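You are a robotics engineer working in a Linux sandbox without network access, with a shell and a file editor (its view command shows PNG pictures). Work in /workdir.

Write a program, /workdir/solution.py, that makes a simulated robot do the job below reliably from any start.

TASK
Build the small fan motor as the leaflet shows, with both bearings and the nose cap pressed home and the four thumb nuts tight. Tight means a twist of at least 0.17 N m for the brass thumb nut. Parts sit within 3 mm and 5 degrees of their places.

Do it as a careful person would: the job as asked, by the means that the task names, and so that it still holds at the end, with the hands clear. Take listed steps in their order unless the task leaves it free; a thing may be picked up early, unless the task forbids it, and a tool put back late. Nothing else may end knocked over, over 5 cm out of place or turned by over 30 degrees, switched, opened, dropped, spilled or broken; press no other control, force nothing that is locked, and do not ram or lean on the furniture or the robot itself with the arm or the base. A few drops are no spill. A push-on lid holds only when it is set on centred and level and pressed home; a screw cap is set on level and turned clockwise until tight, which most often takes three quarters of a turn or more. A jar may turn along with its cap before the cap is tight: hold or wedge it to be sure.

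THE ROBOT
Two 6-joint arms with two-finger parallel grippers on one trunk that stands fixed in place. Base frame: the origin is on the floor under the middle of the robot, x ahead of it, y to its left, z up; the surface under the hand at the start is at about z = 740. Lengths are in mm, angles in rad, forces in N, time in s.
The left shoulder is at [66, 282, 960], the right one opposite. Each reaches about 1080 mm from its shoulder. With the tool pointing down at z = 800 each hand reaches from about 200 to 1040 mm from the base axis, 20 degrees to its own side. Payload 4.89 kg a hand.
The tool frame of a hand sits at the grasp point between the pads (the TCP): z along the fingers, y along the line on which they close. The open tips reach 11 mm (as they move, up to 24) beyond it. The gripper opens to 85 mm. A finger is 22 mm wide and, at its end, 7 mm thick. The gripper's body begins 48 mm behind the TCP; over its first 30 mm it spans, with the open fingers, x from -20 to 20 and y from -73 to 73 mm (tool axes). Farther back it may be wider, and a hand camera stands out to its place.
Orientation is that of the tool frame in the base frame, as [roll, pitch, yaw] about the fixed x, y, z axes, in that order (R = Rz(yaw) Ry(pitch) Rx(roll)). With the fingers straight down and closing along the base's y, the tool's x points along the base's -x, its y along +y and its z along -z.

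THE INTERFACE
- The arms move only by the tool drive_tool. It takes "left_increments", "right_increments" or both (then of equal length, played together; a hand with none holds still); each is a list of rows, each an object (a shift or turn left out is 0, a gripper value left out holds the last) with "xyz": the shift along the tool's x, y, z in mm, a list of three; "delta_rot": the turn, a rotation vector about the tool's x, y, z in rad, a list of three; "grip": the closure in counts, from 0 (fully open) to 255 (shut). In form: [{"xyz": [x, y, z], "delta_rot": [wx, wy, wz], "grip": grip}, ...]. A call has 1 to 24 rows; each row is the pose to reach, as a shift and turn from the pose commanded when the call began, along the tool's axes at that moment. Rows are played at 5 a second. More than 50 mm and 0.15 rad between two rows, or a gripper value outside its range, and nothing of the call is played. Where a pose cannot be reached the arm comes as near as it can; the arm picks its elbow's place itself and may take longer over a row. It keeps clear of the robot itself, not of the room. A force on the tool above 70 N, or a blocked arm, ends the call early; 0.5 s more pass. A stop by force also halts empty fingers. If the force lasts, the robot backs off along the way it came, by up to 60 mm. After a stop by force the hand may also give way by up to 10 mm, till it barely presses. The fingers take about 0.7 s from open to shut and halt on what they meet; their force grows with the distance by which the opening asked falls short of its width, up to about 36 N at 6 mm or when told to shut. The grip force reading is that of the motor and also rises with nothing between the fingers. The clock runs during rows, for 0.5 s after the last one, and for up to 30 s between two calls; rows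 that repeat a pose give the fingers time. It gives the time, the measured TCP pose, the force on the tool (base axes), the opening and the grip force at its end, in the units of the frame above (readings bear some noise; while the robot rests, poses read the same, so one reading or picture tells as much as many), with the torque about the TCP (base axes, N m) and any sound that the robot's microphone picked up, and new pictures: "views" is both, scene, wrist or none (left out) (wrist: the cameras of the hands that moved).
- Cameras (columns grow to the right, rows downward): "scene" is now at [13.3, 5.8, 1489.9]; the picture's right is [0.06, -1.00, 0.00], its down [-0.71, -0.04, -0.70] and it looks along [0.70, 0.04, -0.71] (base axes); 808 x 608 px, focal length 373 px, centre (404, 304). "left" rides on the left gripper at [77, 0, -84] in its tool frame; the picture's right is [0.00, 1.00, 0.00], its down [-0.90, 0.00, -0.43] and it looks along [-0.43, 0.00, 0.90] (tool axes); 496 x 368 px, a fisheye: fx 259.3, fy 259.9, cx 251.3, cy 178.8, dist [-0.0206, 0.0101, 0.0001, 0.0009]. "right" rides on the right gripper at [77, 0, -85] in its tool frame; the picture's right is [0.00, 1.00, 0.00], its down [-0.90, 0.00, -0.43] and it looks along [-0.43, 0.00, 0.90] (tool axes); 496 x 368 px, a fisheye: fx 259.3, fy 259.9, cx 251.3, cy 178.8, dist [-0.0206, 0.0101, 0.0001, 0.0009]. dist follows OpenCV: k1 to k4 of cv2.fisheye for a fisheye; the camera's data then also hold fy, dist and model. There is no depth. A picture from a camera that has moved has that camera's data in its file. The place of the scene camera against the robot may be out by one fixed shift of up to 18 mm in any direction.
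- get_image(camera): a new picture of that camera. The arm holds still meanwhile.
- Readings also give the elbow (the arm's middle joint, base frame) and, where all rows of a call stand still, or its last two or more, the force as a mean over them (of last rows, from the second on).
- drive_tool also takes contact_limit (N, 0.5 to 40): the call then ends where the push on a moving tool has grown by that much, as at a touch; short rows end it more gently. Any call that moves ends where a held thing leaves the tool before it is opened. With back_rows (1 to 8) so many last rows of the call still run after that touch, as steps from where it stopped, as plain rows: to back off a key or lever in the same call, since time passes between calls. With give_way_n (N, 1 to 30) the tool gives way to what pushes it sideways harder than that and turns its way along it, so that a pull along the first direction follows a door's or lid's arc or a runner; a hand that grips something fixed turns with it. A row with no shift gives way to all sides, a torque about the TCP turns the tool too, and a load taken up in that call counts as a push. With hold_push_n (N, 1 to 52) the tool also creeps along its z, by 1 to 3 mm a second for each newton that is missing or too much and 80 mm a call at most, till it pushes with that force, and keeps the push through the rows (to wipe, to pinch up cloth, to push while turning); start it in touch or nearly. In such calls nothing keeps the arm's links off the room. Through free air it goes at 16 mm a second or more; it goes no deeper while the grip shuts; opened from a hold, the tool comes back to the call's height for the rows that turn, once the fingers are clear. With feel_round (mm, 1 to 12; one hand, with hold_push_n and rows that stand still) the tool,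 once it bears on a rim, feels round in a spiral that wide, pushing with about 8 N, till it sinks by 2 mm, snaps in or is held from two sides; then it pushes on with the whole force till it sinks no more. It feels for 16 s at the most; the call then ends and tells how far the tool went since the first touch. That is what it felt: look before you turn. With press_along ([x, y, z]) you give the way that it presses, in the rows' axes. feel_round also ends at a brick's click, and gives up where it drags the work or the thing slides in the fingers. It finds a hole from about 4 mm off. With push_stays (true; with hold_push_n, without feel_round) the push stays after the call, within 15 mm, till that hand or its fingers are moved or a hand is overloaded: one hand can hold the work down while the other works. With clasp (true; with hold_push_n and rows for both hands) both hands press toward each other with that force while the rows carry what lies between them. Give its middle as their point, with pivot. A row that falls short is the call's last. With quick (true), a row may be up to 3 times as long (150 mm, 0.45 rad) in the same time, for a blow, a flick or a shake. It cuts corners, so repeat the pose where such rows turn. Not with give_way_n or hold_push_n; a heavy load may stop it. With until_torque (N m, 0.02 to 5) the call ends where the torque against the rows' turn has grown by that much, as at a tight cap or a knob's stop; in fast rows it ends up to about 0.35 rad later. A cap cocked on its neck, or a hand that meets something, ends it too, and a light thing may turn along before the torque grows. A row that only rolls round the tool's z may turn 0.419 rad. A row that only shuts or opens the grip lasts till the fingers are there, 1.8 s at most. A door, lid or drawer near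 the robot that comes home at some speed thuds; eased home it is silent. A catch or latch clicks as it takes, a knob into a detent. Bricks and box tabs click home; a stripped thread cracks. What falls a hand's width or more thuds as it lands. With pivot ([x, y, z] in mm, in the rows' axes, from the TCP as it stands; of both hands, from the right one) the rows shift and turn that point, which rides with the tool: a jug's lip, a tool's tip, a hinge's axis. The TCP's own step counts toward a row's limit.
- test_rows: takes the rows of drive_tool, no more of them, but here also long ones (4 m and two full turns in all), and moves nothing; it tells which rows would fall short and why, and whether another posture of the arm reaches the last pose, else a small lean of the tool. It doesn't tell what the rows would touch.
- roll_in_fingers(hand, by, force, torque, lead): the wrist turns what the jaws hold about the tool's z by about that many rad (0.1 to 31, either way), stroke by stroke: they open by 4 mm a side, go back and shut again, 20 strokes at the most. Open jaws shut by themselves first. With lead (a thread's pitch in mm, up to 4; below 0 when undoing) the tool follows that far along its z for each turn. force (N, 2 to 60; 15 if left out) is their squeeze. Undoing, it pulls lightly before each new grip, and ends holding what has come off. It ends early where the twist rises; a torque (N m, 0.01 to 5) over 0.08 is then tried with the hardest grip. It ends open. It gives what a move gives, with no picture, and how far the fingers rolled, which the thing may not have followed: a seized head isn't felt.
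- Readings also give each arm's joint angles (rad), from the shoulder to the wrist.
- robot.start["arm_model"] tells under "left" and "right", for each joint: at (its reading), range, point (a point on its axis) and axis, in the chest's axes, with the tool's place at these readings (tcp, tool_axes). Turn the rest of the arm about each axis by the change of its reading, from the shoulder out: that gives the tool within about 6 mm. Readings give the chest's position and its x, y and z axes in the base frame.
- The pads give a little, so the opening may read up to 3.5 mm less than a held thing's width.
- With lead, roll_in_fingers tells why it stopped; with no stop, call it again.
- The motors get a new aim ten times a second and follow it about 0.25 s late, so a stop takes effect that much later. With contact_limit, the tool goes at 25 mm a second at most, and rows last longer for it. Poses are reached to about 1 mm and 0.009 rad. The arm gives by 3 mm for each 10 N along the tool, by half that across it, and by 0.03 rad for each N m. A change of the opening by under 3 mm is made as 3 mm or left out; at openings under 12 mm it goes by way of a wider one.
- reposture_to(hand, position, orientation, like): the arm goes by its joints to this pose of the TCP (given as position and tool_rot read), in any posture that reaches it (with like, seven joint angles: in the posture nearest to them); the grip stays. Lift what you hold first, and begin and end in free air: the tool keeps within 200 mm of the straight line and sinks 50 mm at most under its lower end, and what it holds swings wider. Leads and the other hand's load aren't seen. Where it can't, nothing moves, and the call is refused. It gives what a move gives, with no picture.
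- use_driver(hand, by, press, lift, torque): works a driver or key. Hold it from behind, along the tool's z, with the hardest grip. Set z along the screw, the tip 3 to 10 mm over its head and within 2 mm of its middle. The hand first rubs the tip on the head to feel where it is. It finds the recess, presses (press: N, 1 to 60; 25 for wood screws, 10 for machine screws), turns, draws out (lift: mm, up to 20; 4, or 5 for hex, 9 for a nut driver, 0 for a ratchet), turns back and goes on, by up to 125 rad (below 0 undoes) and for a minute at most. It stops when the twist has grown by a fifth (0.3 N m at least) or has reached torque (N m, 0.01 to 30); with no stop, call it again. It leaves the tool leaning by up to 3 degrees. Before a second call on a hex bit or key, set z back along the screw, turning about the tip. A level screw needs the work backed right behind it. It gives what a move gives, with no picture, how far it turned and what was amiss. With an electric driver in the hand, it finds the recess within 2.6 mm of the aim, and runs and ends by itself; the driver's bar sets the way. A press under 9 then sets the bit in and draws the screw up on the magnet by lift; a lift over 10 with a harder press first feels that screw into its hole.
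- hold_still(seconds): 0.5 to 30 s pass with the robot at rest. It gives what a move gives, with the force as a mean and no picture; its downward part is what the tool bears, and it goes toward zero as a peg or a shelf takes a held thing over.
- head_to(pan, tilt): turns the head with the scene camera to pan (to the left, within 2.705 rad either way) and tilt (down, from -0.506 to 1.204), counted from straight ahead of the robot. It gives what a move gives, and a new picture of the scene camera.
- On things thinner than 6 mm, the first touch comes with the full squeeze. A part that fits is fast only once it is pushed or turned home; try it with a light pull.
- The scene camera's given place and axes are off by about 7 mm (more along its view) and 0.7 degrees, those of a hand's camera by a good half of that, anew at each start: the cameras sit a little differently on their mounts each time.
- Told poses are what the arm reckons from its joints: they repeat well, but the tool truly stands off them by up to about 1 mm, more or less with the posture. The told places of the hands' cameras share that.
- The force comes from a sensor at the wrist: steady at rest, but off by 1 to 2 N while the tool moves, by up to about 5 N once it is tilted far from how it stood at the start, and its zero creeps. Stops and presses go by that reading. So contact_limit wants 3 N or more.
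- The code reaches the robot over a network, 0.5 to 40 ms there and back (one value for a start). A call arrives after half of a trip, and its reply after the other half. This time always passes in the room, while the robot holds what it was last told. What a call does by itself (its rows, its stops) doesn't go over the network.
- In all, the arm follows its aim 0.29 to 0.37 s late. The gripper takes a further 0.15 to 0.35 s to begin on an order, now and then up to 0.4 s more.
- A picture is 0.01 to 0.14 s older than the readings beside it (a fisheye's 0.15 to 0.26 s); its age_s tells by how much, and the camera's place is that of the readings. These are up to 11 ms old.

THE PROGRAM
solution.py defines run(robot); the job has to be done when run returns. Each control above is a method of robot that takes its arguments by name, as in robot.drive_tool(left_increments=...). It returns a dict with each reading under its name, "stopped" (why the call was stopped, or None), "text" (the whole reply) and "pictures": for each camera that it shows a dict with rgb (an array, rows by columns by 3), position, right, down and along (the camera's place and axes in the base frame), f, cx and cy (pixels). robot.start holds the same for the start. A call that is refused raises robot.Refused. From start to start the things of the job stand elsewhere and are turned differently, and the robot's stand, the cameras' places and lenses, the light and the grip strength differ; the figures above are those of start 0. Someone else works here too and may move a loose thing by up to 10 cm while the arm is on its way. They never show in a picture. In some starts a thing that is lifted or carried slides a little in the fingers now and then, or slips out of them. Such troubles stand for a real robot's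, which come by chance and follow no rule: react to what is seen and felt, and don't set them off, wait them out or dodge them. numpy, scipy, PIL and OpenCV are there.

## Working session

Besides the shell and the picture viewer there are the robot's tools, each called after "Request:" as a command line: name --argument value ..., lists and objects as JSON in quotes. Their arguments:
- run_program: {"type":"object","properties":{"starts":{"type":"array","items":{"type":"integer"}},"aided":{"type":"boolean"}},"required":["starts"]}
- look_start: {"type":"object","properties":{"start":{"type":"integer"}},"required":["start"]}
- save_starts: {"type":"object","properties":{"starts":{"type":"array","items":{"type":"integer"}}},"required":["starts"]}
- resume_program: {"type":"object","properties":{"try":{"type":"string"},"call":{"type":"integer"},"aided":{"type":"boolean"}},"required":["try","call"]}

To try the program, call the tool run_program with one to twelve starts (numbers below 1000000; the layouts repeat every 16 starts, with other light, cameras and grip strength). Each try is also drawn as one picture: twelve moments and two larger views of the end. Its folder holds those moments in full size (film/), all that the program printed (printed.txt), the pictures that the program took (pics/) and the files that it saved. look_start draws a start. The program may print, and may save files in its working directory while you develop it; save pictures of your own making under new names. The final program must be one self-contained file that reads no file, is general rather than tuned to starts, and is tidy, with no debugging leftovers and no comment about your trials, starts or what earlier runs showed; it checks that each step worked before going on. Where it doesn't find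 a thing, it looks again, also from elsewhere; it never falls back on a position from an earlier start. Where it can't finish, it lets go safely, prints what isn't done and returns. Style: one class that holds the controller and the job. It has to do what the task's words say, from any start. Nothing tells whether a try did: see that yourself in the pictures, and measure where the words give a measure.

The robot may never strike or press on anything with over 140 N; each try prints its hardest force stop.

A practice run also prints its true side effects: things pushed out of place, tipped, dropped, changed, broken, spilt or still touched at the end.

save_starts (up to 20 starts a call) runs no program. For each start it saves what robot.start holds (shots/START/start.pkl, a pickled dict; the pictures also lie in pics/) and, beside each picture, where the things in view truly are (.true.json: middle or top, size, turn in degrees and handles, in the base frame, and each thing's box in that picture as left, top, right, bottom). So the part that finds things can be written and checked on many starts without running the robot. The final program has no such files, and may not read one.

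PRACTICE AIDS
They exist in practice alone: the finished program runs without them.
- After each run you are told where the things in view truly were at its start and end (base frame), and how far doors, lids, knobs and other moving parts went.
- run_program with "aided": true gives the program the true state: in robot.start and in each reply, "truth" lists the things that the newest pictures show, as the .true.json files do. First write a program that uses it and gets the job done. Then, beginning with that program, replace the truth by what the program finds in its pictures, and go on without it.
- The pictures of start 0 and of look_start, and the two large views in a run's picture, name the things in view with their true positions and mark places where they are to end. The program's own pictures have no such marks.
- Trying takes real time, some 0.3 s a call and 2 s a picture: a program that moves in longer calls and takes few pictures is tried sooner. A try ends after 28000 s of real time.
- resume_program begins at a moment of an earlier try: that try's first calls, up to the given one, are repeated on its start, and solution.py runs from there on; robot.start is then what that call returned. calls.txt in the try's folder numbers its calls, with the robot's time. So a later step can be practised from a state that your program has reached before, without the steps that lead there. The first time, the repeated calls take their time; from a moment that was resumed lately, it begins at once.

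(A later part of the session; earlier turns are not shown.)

View /workdir/m0.png

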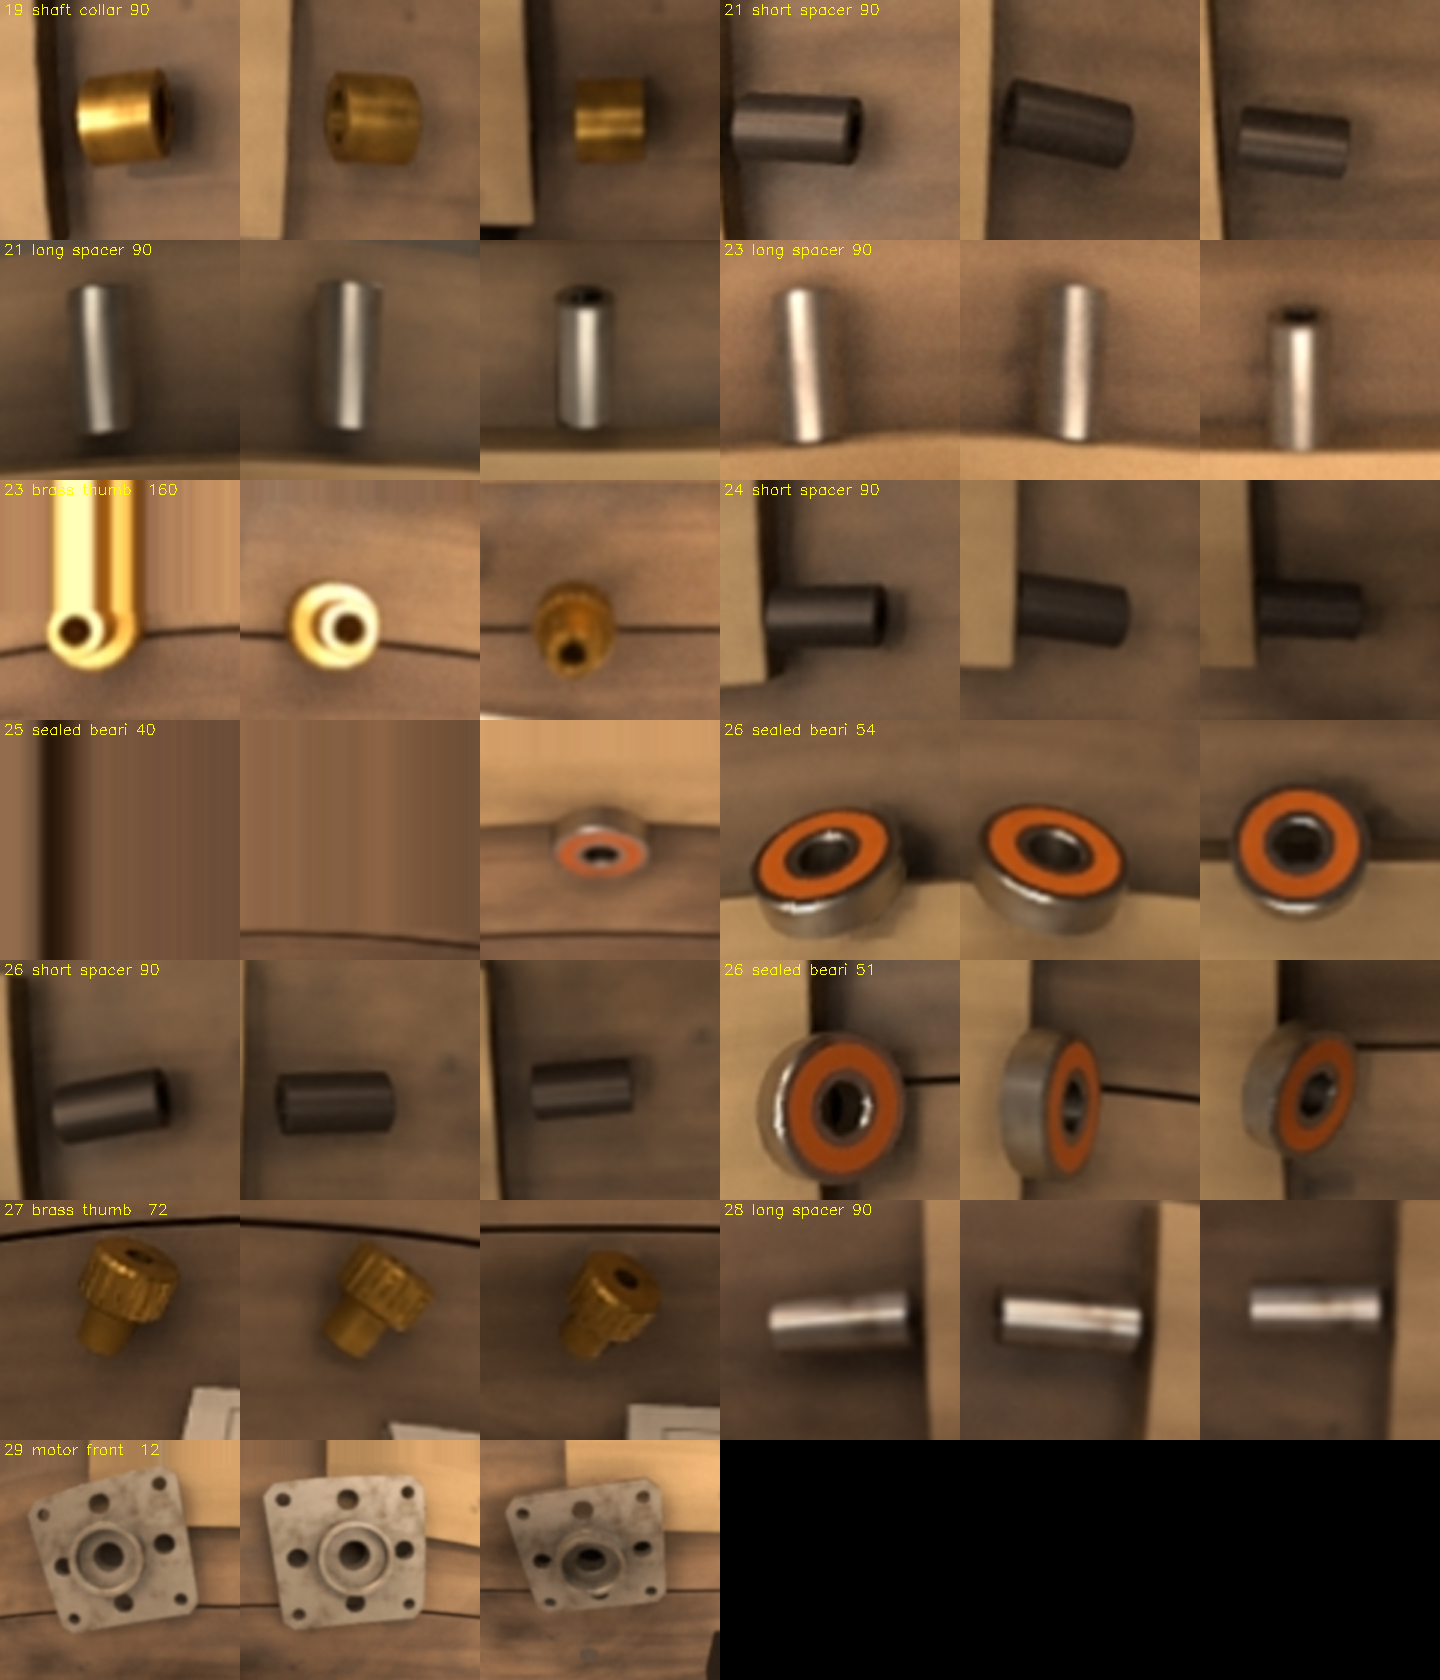

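View /workdir/m1.png

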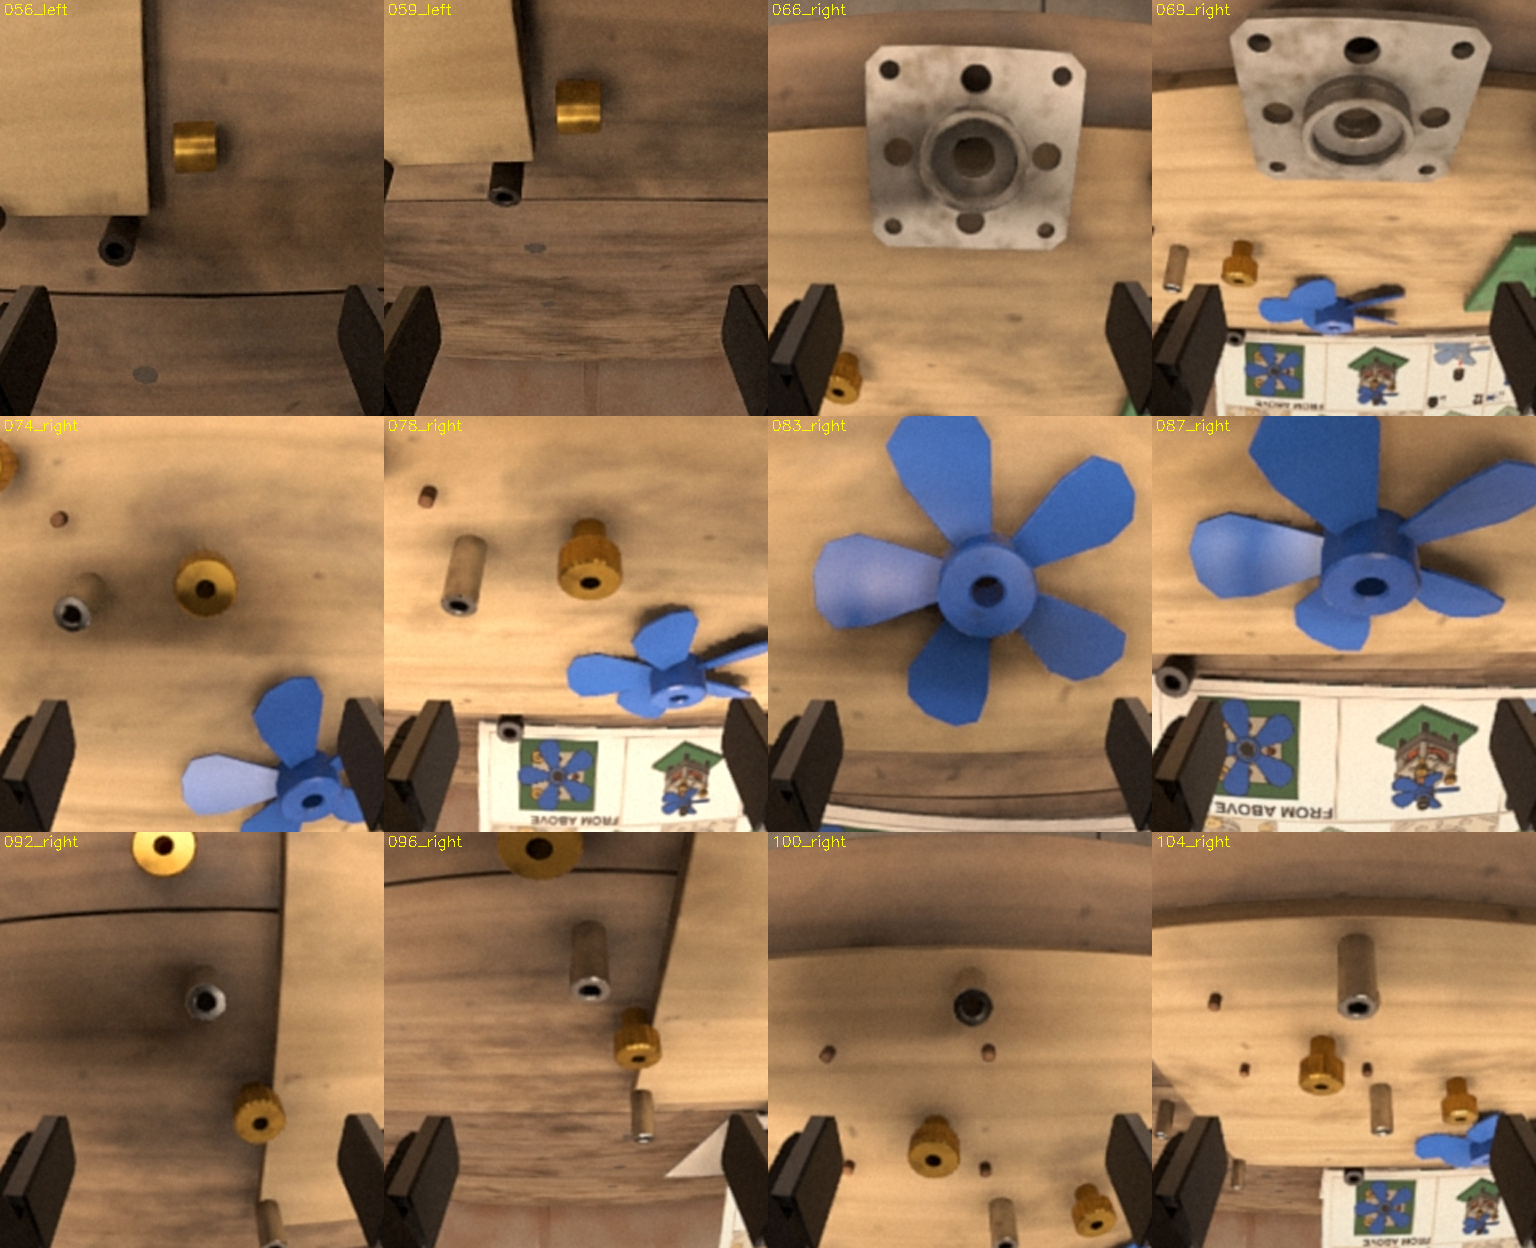

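```bash
cd /workdir && ls -la . src dev runs && cat src/a_head.py src/b_cam.py
```

```text
.:
total 4312
drwxr-xr-x  8 agent agent    4096 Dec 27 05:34 .
drwxr-xr-x 22 root  root     4096 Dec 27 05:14 ..
drwxr-xr-x  2 agent agent    4096 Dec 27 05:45 dev
-rw-r--r--  1 agent agent 1937489 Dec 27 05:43 m0.png
-rw-r--r--  1 agent agent 2412807 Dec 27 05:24 m1.png
-rw-r--r--  1 agent agent     773 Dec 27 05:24 mont.py
drwxr-xr-x  2 agent agent    4096 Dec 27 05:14 pics
drwxr-xr-x 20 agent agent    4096 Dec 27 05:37 runs
drwxr-xr-x 18 agent agent    4096 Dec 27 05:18 shots
-rw-r--r--  1 agent agent    8588 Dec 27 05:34 solution.py
drwxr-xr-x  2 agent agent    4096 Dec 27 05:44 src
drwxr-xr-x  3 agent agent    4096 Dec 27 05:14 start0
-rw-r--r--  1 agent agent     615 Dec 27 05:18 tr.py

dev:
total 56
drwxr-xr-x 2 agent agent 4096 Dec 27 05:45 .
drwxr-xr-x 8 agent agent 4096 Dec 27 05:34 ..
-rw-r--r-- 1 agent agent 1921 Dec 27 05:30 ba.py
-rw-r--r-- 1 agent agent 3204 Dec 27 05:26 base.py
-rw-r--r-- 1 agent agent 2856 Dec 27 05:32 basefit.py
-rw-r--r-- 1 agent agent 2456 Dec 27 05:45 cal.py
-rw-r--r-- 1 agent agent 1495 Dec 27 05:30 cam.py
-rw-r--r-- 1 agent agent 2914 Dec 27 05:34 ctl.py
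-rw-r--r-- 1 agent agent  762 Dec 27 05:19 e1.py
-rw-r--r-- 1 agent agent 1026 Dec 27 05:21 e2.py
-rw-r--r-- 1 agent agent 1134 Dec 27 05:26 e3.py
-rw-r--r-- 1 agent agent 3345 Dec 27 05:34 e4.py
-rw-r--r-- 1 agent agent 1972 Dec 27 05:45 meas.py
-rw-r--r-- 1 agent agent 2797 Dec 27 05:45 mounts.pkl

runs:
total 80
drwxr-xr-x 20 agent agent 4096 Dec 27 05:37 .
drwxr-xr-x  8 agent agent 4096 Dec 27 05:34 ..
drwxr-xr-x  4 agent agent 4096 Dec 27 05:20 002_start3
drwxr-xr-x  4 agent agent 4096 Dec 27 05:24 003_start3
drwxr-xr-x  4 agent agent 4096 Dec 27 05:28 004_start0
drwxr-xr-x  4 agent agent 4096 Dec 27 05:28 004_start3
drwxr-xr-x  4 agent agent 4096 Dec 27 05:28 004_start5
drwxr-xr-x  4 agent agent 4096 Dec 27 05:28 004_start7
drwxr-xr-x  4 agent agent 4096 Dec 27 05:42 005_start16
drwxr-xr-x  4 agent agent 4096 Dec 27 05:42 005_start19
drwxr-xr-x  4 agent agent 4096 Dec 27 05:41 005_start21
drwxr-xr-x  4 agent agent 4096 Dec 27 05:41 005_start23
drwxr-xr-x  4 agent agent 4096 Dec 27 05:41 005_start24
drwxr-xr-x  4 agent agent 4096 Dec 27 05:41 005_start25
drwxr-xr-x  4 agent agent 4096 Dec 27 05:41 005_start26
drwxr-xr-x  4 agent agent 4096 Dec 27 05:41 005_start27
drwxr-xr-x  4 agent agent 4096 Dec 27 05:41 005_start28
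drwxr-xr-x  4 agent agent 4096 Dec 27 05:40 005_start29
drwxr-xr-x  4 agent agent 4096 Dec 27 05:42 005_start30
drwxr-xr-x  4 agent agent 4096 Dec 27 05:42 005_start31

src:
total 20
drwxr-xr-x 2 agent agent 4096 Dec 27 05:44 .
drwxr-xr-x 8 agent agent 4096 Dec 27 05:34 ..
-rw-r--r-- 1 agent agent 2329 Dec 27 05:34 a_head.py
-rw-r--r-- 1 agent agent 5002 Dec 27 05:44 b_cam.py
"""Builds the small fan motor of the leaflet with two arms and their hand cameras."""
import itertools
from types import SimpleNamespace

import cv2
import numpy as np
from scipy.optimize import least_squares
from scipy.spatial.transform import Rotation

HANDS = ("left", "right")
SIDE = {"left": 1.0, "right": -1.0}
UP = np.array([0.0, 0.0, 1.0])
TOOL_DOWN = np.diag([-1.0, 1.0, -1.0])
CAMERA_IN_TOOL = np.array([77.0, 0.0, -84.5])
TABLE_Z, BOARD_Z = 740.0, 752.0


def turn(vector):
    return Rotation.from_rotvec(vector).as_matrix()


def rotvec(matrix):
    return Rotation.from_matrix(matrix).as_rotvec()


def unit(v):
    return v / (np.linalg.norm(v, axis=-1, keepdims=True) + 1e-12)


def wrap(angle, period=2 * np.pi):
    return (angle + period / 2) % period - period / 2


def tool_axes(yaw, lean=0.0):
    """Fingers down, turned by yaw; a positive lean points them away from the camera's side."""
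    return turn(UP * yaw) @ turn([0.0, -lean, 0.0]) @ TOOL_DOWN


def yaw_of(axes):
    return np.arctan2(-axes[0, 1], axes[1, 1])


def chain(model, joints):
    """Tool position and axes at these joint angles, with each joint's axis and point."""
    axis, point = np.array(model["axis"]), np.array(model["point"])
    turns = turn(axis * (joints - model["at"])[:, None])
    axes, shift = np.eye(3), np.zeros(3)
    for i in range(len(joints)):
        own = point[i] - turns[i] @ point[i]
        axis[i], point[i] = axes @ axis[i], axes @ point[i] + shift
        shift, axes = shift + axes @ own, axes @ turns[i]
    return axes @ model["tcp"] + shift, axes @ np.transpose(model["tool_axes"]), axis, point


def solve_joints(model, position, axes):
    """Joint angles for a tool pose (chest frame) in the starting posture, or None."""
    joints = np.array(model["at"])
    for _ in range(25):
        at, now, axis, point = chain(model, joints)
        error = np.r_[(position - at) / 300, rotvec(axes @ now.T)]
        if np.abs(error).max() < 1e-3:
            joints[-1] = wrap(joints[-1])
            return joints
        jacobian = np.hstack([np.cross(axis, at - point) / 300, axis]).T
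        step = jacobian.T @ np.linalg.solve(jacobian @ jacobian.T + 1e-4 * np.eye(6), error)
        joints = joints + step * min(1.0, 0.6 / np.abs(step).max())
        joints[3] = max(joints[3], 0.1)
    return None


def make_view(picture, mount=np.zeros(6)):
    """A hand camera's picture with its pose; mount is the camera's error (mm, then 5 mrad units)."""
    left, _, right = np.linalg.svd(np.column_stack([picture[k] for k in ("right", "down", "along")]))
    view = SimpleNamespace(
        told_origin=np.array(picture["position"], float), told_axes=left @ right, dist=picture["dist"],
        focal=np.array([picture["f"], picture["fy"]]), centre=np.array([picture["cx"], picture["cy"]]),
        rgb=cv2.GaussianBlur(picture["rgb"].astype(np.float32), (0, 0), 0.6))
    view.free = np.zeros(view.rgb.shape[:2], np.float32)
    view.free[4:-4, 4:-4] = 1
    remount(view, mount)
    return view


def remount(view, mount):
    view.origin = view.told_origin + view.told_axes @ mount[:3]
    view.axes = view.told_axes @ turn(mount[3:] / 200)


def project(view, points):
    q = (points - view.origin) @ view.axes
    radius = np.hypot(q[..., 0], q[..., 1]) + 1e-9
    angle = np.arctan2(radius, q[..., 2])
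    bent = angle * np.polyval([*view.dist[::-1], 1.0], angle * angle)
    return q[..., :2] * (bent / radius)[..., None] * view.focal + view.centre


def sample(image, pixels):
    """Bilinear look-up at pixels of any shape (..., 2); zero outside the picture."""
    flat = pixels.reshape(-1, 2).astype(np.float32)
    grid = np.pad(flat, ((0, -len(flat) % 512), (0, 0))).reshape(-1, 512, 2)
    values = cv2.remap(image, grid, None, cv2.INTER_LINEAR).reshape(-1, *image.shape[2:])
    return values[:len(flat)].reshape(pixels.shape[:-1] + image.shape[2:])


def image_normals(view, points, tangents):
    """Pixels of outline points, their normals in the picture and the pixels that each stands for."""
    pixels = project(view, points)
    along = (project(view, points + 0.05 * tangents) - pixels) / 0.05
    return pixels, unit(along[..., ::-1] * [1, -1]), np.linalg.norm(along, axis=-1)


def find_edges(view, pixels, normals, reach, tint=None):
    """The nearest strong edge along each normal, as an offset in pixels and a weight."""
    steps = np.arange(-reach - 1, reach + 1.01, 0.5)
    places = pixels[:, None] + steps[:, None] * normals[:, None]
    colours = sample(view.rgb, places)
    slope = (colours[:, 2:] - colours[:, :-2]) / (colours.mean(axis=(1, 2)) + 25)[:, None, None]
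    if tint is None:
        slope = np.hypot(slope.mean(axis=2), 2 * slope.std(axis=2))
    else:
        slope = np.maximum((slope * tint[:, None]).sum(axis=2), 0)
    steps, rows = steps[1:-1], np.arange(len(pixels))
    peak = (slope[:, 1:-1] >= slope[:, 2:]) & (slope[:, 1:-1] >= slope[:, :-2])
    merit = peak * slope[:, 1:-1] * np.exp(-0.7 * (steps[1:-1] / reach) ** 2)
    best = merit.argmax(axis=1) + 1
    before, top, after = (slope[rows, best + k] for k in (-1, 0, 1))
    offset = steps[best] + 0.25 * np.clip((after - before) / (2 * top - before - after + 1e-6), -1, 1)
    weight = np.clip(top / 0.08, 0, 1) * (merit.max(axis=1) > 0) * sample(view.free, places).min(axis=1)
    return offset, weight


def fit_edges(views, outline, start, slack, reaches):
    """Moves the parameters until outline(parameters, view) lies on the pictures' edges.

    The outline gives points, tangents, weights and, if known, the tint that grows across each edge.
    slack is how far each parameter may be from start. Returns them and the share of edges found.
    """
    values, start, slack = np.array(start, float), np.array(start, float), np.array(slack, float)
    for reach in reaches:
        rows, misses, weights, wanted = [], [], [], 0.0
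        for view in views:
            points, tangents, seen, tint = outline(values, view)
            pixels, normals, _ = image_normals(view, points, tangents)
            offset, weight = find_edges(view, pixels, normals, reach, tint)
            wanted += (seen * sample(view.free, pixels)).sum()
            moved = [project(view, outline(values + step, view)[0]) for step in np.diag(slack * 1e-3)]
            rows.append(((np.array(moved) - pixels) * normals).sum(axis=2).T * 1e3)
            misses.append(offset)
            weights.append(weight * seen)
        rows, misses, weights = np.vstack(rows), np.concatenate(misses), np.concatenate(weights)
        step = np.zeros(len(values))
        for scale in (reach, reach / 2, reach / 4, reach / 4, reach / 4):
            trust = weights / (1 + ((misses - rows @ step) / scale) ** 2)
            step = np.linalg.solve(rows.T @ (rows * trust[:, None]) + np.eye(len(step)),
                                   rows.T @ (misses * trust) - (values - start) / slack)
        values = values + step * slack
    return values, (weights * (np.abs(misses - rows @ step) < 0.7)).sum() / max(wanted, 1.0)


def circle(centre, radius, count):
    """Points and tangents of a level circle, anticlockwise."""
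    angle = (np.arange(count) + 0.5) * 2 * np.pi / count
    out = np.c_[np.cos(angle), np.sin(angle), 0 * angle]
    return centre + radius * out, np.cross(UP, out) * radius * 2 * np.pi / count
```

```bash
cd /workdir && cat dev/ctl.py dev/e4.py dev/cal.py dev/cam.py dev/meas.py mont.py tr.py
```

```text
import pickle,time
class Ctl:
    def __init__(self, robot):
        self.robot = robot; self.state = robot.start; self.model = robot.start['arm_model']
        self.chest = np.array(robot.start['chest position']); self.log=[]; self.truth={}
    def pose(self, hand):
        return np.array(self.state[hand+'_position']), Rotation.from_euler('xyz', self.state[hand+'_tool_rot']).as_matrix()
    def reachable(self, hand, p, R):
        q = solve_joints(self.model[hand], np.asarray(p)-self.chest, R)
        if q is None: return False
        lo,hi = np.transpose(self.model[hand]['range'])
        return q[3]>0.3 and abs(q[5]-np.pi/2)<1.25 and (np.delete((q>lo+0.12)&(q<hi-0.12),2)).all()
    def path(self, hand, goals, step=45):
        p0,R0 = self.pose(hand); out=[]
        for p,R in goals:
            p=np.asarray(p,float)
            y0,y1 = yaw_of(R0), yaw_of(R)
            t0,t1 = rotvec(turn(-UP*y0)@R0@TOOL_DOWN), rotvec(turn(-UP*y1)@R@TOOL_DOWN)
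            n = int(max(1,np.ceil(np.linalg.norm(p-p0)/step), np.ceil((abs(y1-y0)+np.linalg.norm(t1-t0))/0.14)))
            for s in np.arange(1,n+1)/n:
                out.append((p0+(p-p0)*s, turn(UP*(y0+(y1-y0)*s))@turn(t0+(t1-t0)*s)@TOOL_DOWN))
            p0,R0=p,R
        return out
    def play(self, paths, grip=None, hold=0, views=None, **kw):
        n = max(map(len,paths.values()))+hold
        paths = {h:v+[v[-1]]*(n-len(v)) for h,v in paths.items()}
        calls=-(-n//24); size=-(-n//calls)
        for i in range(0,n,size):
            a={}
            for h,v in paths.items():
                p0,R0=self.pose(h)
                a[h+'_increments']=[dict(xyz=(R0.T@(p-p0)).tolist(),delta_rot=rotvec(R0.T@R).tolist(),**({} if grip is None else dict(grip=grip))) for p,R in v[i:i+size]]
            if views and i+size>=n: a['views']=views
            self.state=self.robot.drive_tool(**a,**kw)
            for t in self.state.get('truth',[]): self.truth[(t['name'],tuple(t['centre']))]=t
            if self.state['stopped']: break
        return self.state
    def move(self, hand, *goals, step=45, **kw):
        return self.play({hand:self.path(hand,goals,step)},**kw)
    def rec(self,tag,**kw):
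        r=self.state
        self.log.append(dict(tag=tag,pics=r['pictures'],r={k:v for k,v in r.items() if k not in('pictures','arm_model')},**kw))
    def err(self,hand,p,R):
        q,Q=self.pose(hand); return np.r_[q-p,rotvec(Q@R.T)*1000].round(1)
def scene_base(pic):
    im = cv2.GaussianBlur(pic['rgb'].astype(np.float32),(0,0),1.0)+4
    g = np.log(im[...,1]/np.maximum(im[...,0],im[...,2]))
    m = cv2.morphologyEx((g>0.12).astype(np.uint8),cv2.MORPH_CLOSE,np.ones((5,5)))
    n,lab,st,ce = cv2.connectedComponentsWithStats(m)
    k = 1+np.argmax(st[1:,4]); u,v = ce[k]
    r = pic['along']+pic['right']*(u-pic['cx'])/pic['f']+pic['down']*(v-pic['cy'])/pic['f']
    return pic['position']+r*(760-pic['position'][2])/r[2]
def run(robot):
    t0=time.time()
    c = Ctl(robot); c.rec('start')
    park={h:([480,SIDE[h]*480,1000],tool_axes(0)) for h in HANDS}
    c.play({h:c.path(h,[park[h]]) for h in HANDS},views='scene'); c.rec('scene')
    b = scene_base(c.state['pictures']['scene'])
    def pull(h,p,R):
        p=np.array(p,float); d=unit(np.array([60,SIDE[h]*420,p[2]])-p)
        for _ in range(40):
            if c.reachable(h,p,R): return p
            p=p+d*8
    for h in HANDS:
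        for yaw,z,off in ((-2.2,915,10),(-1.1,925,10),(0,980,30),(0,910,0),(1.1,925,10),(2.2,915,10)):
            R=tool_axes(yaw); p=pull(h,np.array([b[0],b[1],z])-R@np.array([20+off,0,0]),R)
            c.move(h,(p,R),hold=2,views='wrist'); c.rec('cal')
            if yaw==0 and z==910:
                out=[c.err(h,p,R)]
                for k in range(3): c.move(h,(p,R)); out.append(c.err(h,p,R))
                print(h,*out)
        c.move(h,([b[0]-100,b[1]+SIDE[h]*400,950],tool_axes(0)))
    def campose(h,cam,leans=(-0.15,0,0.15,0.3,0.45,0.6),yaw=0):
        for lean in leans:
            R=tool_axes(yaw,lean); p=np.array(cam)-R@CAMERA_IN_TOOL
            if c.reachable(h,p,R): return p,R
        return pull(h,p,R),R
    for i,dx in enumerate((-160,-50,50)):
        for dy in (420,260,100)[::1 if i%2==0 else -1]:
            g={'left':campose('left',[b[0]+dx,b[1]+dy,1000]),'right':campose('right',[b[0]+dx,b[1]+dy-520,1000])}
            c.play({h:c.path(h,[g[h]]) for h in HANDS},hold=2,views='wrist'); c.rec('survey')
            for h in HANDS:
                if np.abs(c.err(h,*g[h])).max()>5: print('short',h,g[h][0],c.err(h,*g[h]))
    c.play({h:c.path(h,[park[h]]) for h in HANDS})
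    things=list(c.truth.values())
    print(len(things),sorted(set(t['name'] for t in things)))
    rot=[t for t in things if 'rotor' in t['name']][0]['centre']
    for h in HANDS:
        mine=sorted([t for t in things if (t['centre'][1]>b[1]-10)==(h=='left')],key=lambda t:np.arctan2(t['centre'][0]-b[0],abs(t['centre'][1]-b[1])-250))
        for t in mine:
            x=np.array(t['centre']); goals=[]
            for dx,dy in ((-5,45),(-5,-45),(-77,0)):
                for z in (895,935,990):
                    p,R=campose(h,[x[0]+dx,x[1]+dy,z],leans=(0,0.15,0.3,0.45,0.6))
                    def near(o,r): return any(np.hypot(*(q[:2]-o[:2]))<r for q in (p,p+R@CAMERA_IN_TOOL))
                    if z==990 or not (near(np.array(rot),125) or near(b,150) or (z<930 and (x[0]>b[0]+150))): break
                goals.append((p,R))
            ztop=max(g[0][2] for g in goals)
            for i,(p,R) in enumerate(goals):
                q=c.pose(h)[0]; zs=max(915,q[2],p[2]) if i==0 else max(q[2],p[2])
                up=pull(h,[p[0],p[1],zs],R)
                c.move(h,(pull(h,[q[0],q[1],zs],c.pose(h)[1]),c.pose(h)[1]),(up,R),(p,R),hold=2,views='wrist'); c.rec('close',thing=t)
                if np.abs(c.err(h,p,R)).max()>5: print('short',h,p,c.err(h,p,R))
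        q=c.pose(h)[0]; c.move(h,(pull(h,[q[0],q[1],920],c.pose(h)[1]),c.pose(h)[1]),park[h])
    o=[]
    for g in (30,60,100,140,180,200,220,235,255,0):
        c.move('left',park['left'],grip=g); o.append((g,c.state['left_opening'],c.state['left_finger_force']))
    print(o)
    pickle.dump(dict(b=b,log=c.log,things=things),open('data.pkl','wb'))
    print(b.round(),'wall',time.time()-t0)
import pickle,glob,time
exec(open('src/a_head.py').read()); exec(open('src/b_cam.py').read())
np.set_printoptions(suppress=True,linewidth=200,precision=2)
def base_outline(pose,view,g):
    half,zb,ro,ri,zr,pitch,zs=g; zt=762
    c=np.array([pose[0],pose[1],0]); P=[];T=[];S=[]
    for k in range(4):
        out,along,_=turn(UP*(pose[2]+k*np.pi/2)).T
        z=zb if (view.told_origin-b3)@out>60 else zt
        P.append(c+out*half+np.linspace(-54,54,28)[:,None]*along+UP*z); T.append(np.tile(along*4,(28,1))); S+=[1]*28
    for r,s in ((ro,-1),(ri,1)):
        p,t=circle(c+UP*(zt+zr),r,32); P.append(p);T.append(t);S+=[s]*32
    S=np.array(S)
    return np.vstack(P),np.vstack(T),np.ones(len(S)),-S[:,None]*np.array([1.,-1,0])
out={}; A=[]
for f in sorted(glob.glob('runs/005_*/data.pkl')):
    d=pickle.load(open(f,'rb')); b3=d['b']
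    if '31' in f: b3=np.array([760,-120,760.])
    for h in HANDS:
        vs=[make_view(l['pics'][h]) for l in d['log'] if h in l['pics'] and l['tag'] in('cal','survey')]
        vs=[v for v in vs if np.hypot(*(v.origin-b3)[:2])<240]
        def ol(x,v):
            remount(v,x[3:9]); return base_outline(x[:3],v,x[9:])
        def ol0(x,v):
            p,t,w,s=ol(x,v); w[112:]=0; return p,t,w,s
        t=time.time()
        g=[59.6,755,19.15,15.05,12.8,31,90]
        x,q=fit_edges(vs,ol0,[*b3[:2],0]+[0]*6+g,[30,30,.2]+[3]*3+[1.2]*3+[.01]*7,(24,16,8,4))
        b3=np.r_[x[:2],760]; x0=x.copy(); x0[3:9]=0
        x,q=fit_edges(vs,ol,x,[30,30,.2]+[3]*3+[1.2]*3+[1,3,.1,.1,2,1,1],(3,2,2))
        out[f[14:16],h]=x[:9]
        # bearings: free position, orange ring radii
        L=[l for l in d['log'] if l['tag']=='close' and h in l['pics']]; B=[]
        for i in range(0,len(L),3):
            t=L[i]['thing']
            if 'bearing' in t['name'] and t['tilt']==0:
                cv=[make_view(l['pics'][h],x[3:9]) for l in L[i:i+3]]
                def bo(y,v):
                    p,tt=circle(y[:3],y[3],40); p2,t2=circle(y[:3],y[4],30)
                    return np.vstack([p,p2]),np.vstack([tt,t2]),np.ones(70),np.r_[np.ones(40),-np.ones(30)][:,None]*np.array([1.,0,-1])
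                z=t['foot_top_z'][1]
                y,qq=fit_edges(cv,bo,[*t['centre'][:2],z,12.7,7.5],[5,5,5,2,2],(5,3,2,2)); B.append(np.r_[y[:3]-[*t['centre'][:2],z],y[3:],qq])
        print(f[14:16],h[0],x[[0,1,5,9,10,13]],round(q,2),*B); A.append(x)
print(np.mean(A,0),np.std(A,0))
pickle.dump(out,open('dev/mounts.pkl','wb'))
import numpy as np, cv2, pickle
from scipy.spatial.transform import Rotation as Rot
from scipy.optimize import least_squares
class V:
    def __init__(s,pic,mount=np.zeros(6)):
        s.pic=pic; s.rgb=pic['rgb']; s.set(mount)
    def set(s,m):
        p=s.pic
        R=np.column_stack([p['right'],p['down'],p['along']])
        u,_,vt=np.linalg.svd(R); R=u@vt
        s.pos=np.array(p['position'])+R@m[:3]; s.R=R@Rot.from_rotvec(m[3:6]/200).as_matrix()
        s.f=np.array([p['f'],p.get('fy',p['f'])])*(1+(m[6]/200 if len(m)>6 else 0)); s.c=np.array([p['cx'],p['cy']])+(m[7:9] if len(m)>7 else 0); s.k=p['dist']
    def proj(s,P):
        q=(P-s.pos)@s.R; r=np.hypot(q[...,0],q[...,1])+1e-9; t=np.arctan2(r,q[...,2]); t2=t*t; k=s.k
        td=t*(1+t2*(k[0]+t2*(k[1]+t2*(k[2]+t2*k[3]))))
        return q[...,:2]*(td/r)[...,None]*s.f+s.c
    def ray(s,uv):
        q=(np.asarray(uv,float)-s.c)/s.f; td=np.hypot(q[...,0],q[...,1])+1e-9; t=td.copy(); k=s.k
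        for _ in range(5):
            t2=t*t; t=td/(1+t2*(k[0]+t2*(k[1]+t2*(k[2]+t2*k[3]))))
        return np.concatenate([q*(np.sin(t)/td)[...,None],np.cos(t)[...,None]],-1)@s.R.T
    def hit(s,uv,z):
        r=s.ray(uv); return s.pos+r*((z-s.pos[2])/r[...,2])[...,None]
    def ortho(s,c,half,res,z):
        g=np.arange(-half,half+1e-6,res); X,Y=np.meshgrid(c[0]-g,c[1]-g,indexing='ij')
        uv=s.proj(np.stack([X,Y,np.full_like(X,z)],-1)).astype(np.float32)
        return cv2.remap(s.rgb,uv[...,0],uv[...,1],cv2.INTER_CUBIC),uv
import pickle,glob,time,json
exec(open('src/a_head.py').read()); exec(open('src/b_cam.py').read())
M=pickle.load(open('dev/mounts.pkl','rb'))
def side(v,c,z0,hw,H,res):
    d=unit(np.r_[(v.origin-c)[:2],0]); e=np.cross(UP,d)
    a=np.arange(-hw,hw,res); z=np.arange(H,-6,-res)
    P=np.r_[c[:2],z0]+a[None,:,None]*e+z[:,None,None]*UP
    im=np.clip(sample(v.rgb,project(v,P))*1.25,0,255).astype(np.uint8)[...,::-1].copy()
    st=5 if H<50 else 10
    for zz in range(0,H,st):
        y=int((H-zz)/res); im[y,::4]=(0,255,255); cv2.putText(im,str(zz),(0,y-2),0,0.4,(0,255,255),1)
    for x in range(-int(hw//5)*5,int(hw),5): im[::(4 if x%10==0 else 12),int((x+hw)/res)]=(255,255,0)
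    return im
def best(name,n,lo=0):
    C=[]
    for f in sorted(glob.glob('runs/005_*/data.pkl')):
        d=pickle.load(open(f,'rb'))
        for t in d['things']:
            if name in t['name'] and t['tilt']==0:
                c=np.array(t['centre'])
                for l in d['log'][2:]:
                    for h,p in l['pics'].items():
                        o=p['position']-c; el=np.arctan2(o[2],np.hypot(*o[:2])); 
                        if el<0.62:
                            v=SimpleNamespace(origin=p['position'],axes=np.column_stack([p[k] for k in('right','down','along')]),dist=p['dist'],focal=259,centre=np.array([251,179]))
                            u=project(v,c)
                            if 40<u[0]<456 and 30<u[1]<190: C.append((np.linalg.norm(o)*(1+el),c,t['foot_top_z'][0],p,M[f[14:16],h][3:]))
        C=sorted(C,key=lambda x:x[0])[:n]
    return [(make_view(p,m),c,z) for _,c,z,p,m in C]
r1=[side(v,c,z,18,34,0.1) for nm in('nut','collar') for v,c,z in best(nm,2)]
r2=[side(v,c,z,36,134,0.2) for nm in('rotor',) for v,c,z in best(nm,4)]
r3=[side(v,c,z,60,44,1/6) for nm in('stator','plate','fan') for v,c,z in best(nm,2)]
cv2.imwrite('m0.png',np.vstack([np.hstack(r1),np.hstack(r2)]))
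cv2.imwrite('m1.png',np.vstack([np.hstack(r3[i:i+2]) for i in(0,2,4)]))
import cv2,glob,sys,numpy as np,os
# usage: mont.py out cols scale crop(x0,y0,x1,y1|-) files...
out,cols,sc,crop=sys.argv[1],int(sys.argv[2]),float(sys.argv[3]),sys.argv[4]
ims=[]
for f in sys.argv[5:]:
    im=cv2.imread(f)
    if crop!='-':
        x0,y0,x1,y1=map(int,crop.split(',')); im=im[y0:y1,x0:x1]
    im=cv2.resize(im,None,fx=sc,fy=sc,interpolation=cv2.INTER_CUBIC if sc>=1 else cv2.INTER_AREA)
    cv2.putText(im,os.path.basename(f)[:-4],(3,14),0,0.5,(0,255,255),1)
    ims.append(im)
H=max(i.shape[0] for i in ims);W=max(i.shape[1] for i in ims)
ims=[cv2.copyMakeBorder(i,0,H-i.shape[0],0,W-i.shape[1],0) for i in ims]
while len(ims)%cols: ims.append(np.zeros_like(ims[0]))
cv2.imwrite(out,np.vstack([np.hstack(ims[i:i+cols]) for i in range(0,len(ims),cols)]))
import json,sys,glob
for s in range(16):
    seen={}
    for c in ['scene','left','right']:
        d=json.load(open(f'shots/{s}/pics/000_{c}.true.json'))
        for t in d['things']:
            seen[(t['name'],tuple(t['centre']))]=t
        ks=[k for k in d if k not in('things','time_s')]
        if ks: print(ks)
    print('== start',s,len(seen))
    if s in map(int,sys.argv[1:]):
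        for k in sorted(seen):
            t=seen[k]; print('  ',t['name'],t['centre'],t['size'],t['yaw'],t['tilt'],t['foot_top_z'],{a:b for a,b in t.items() if a not in('name','centre','size','yaw','tilt','foot_top_z','box')})
```

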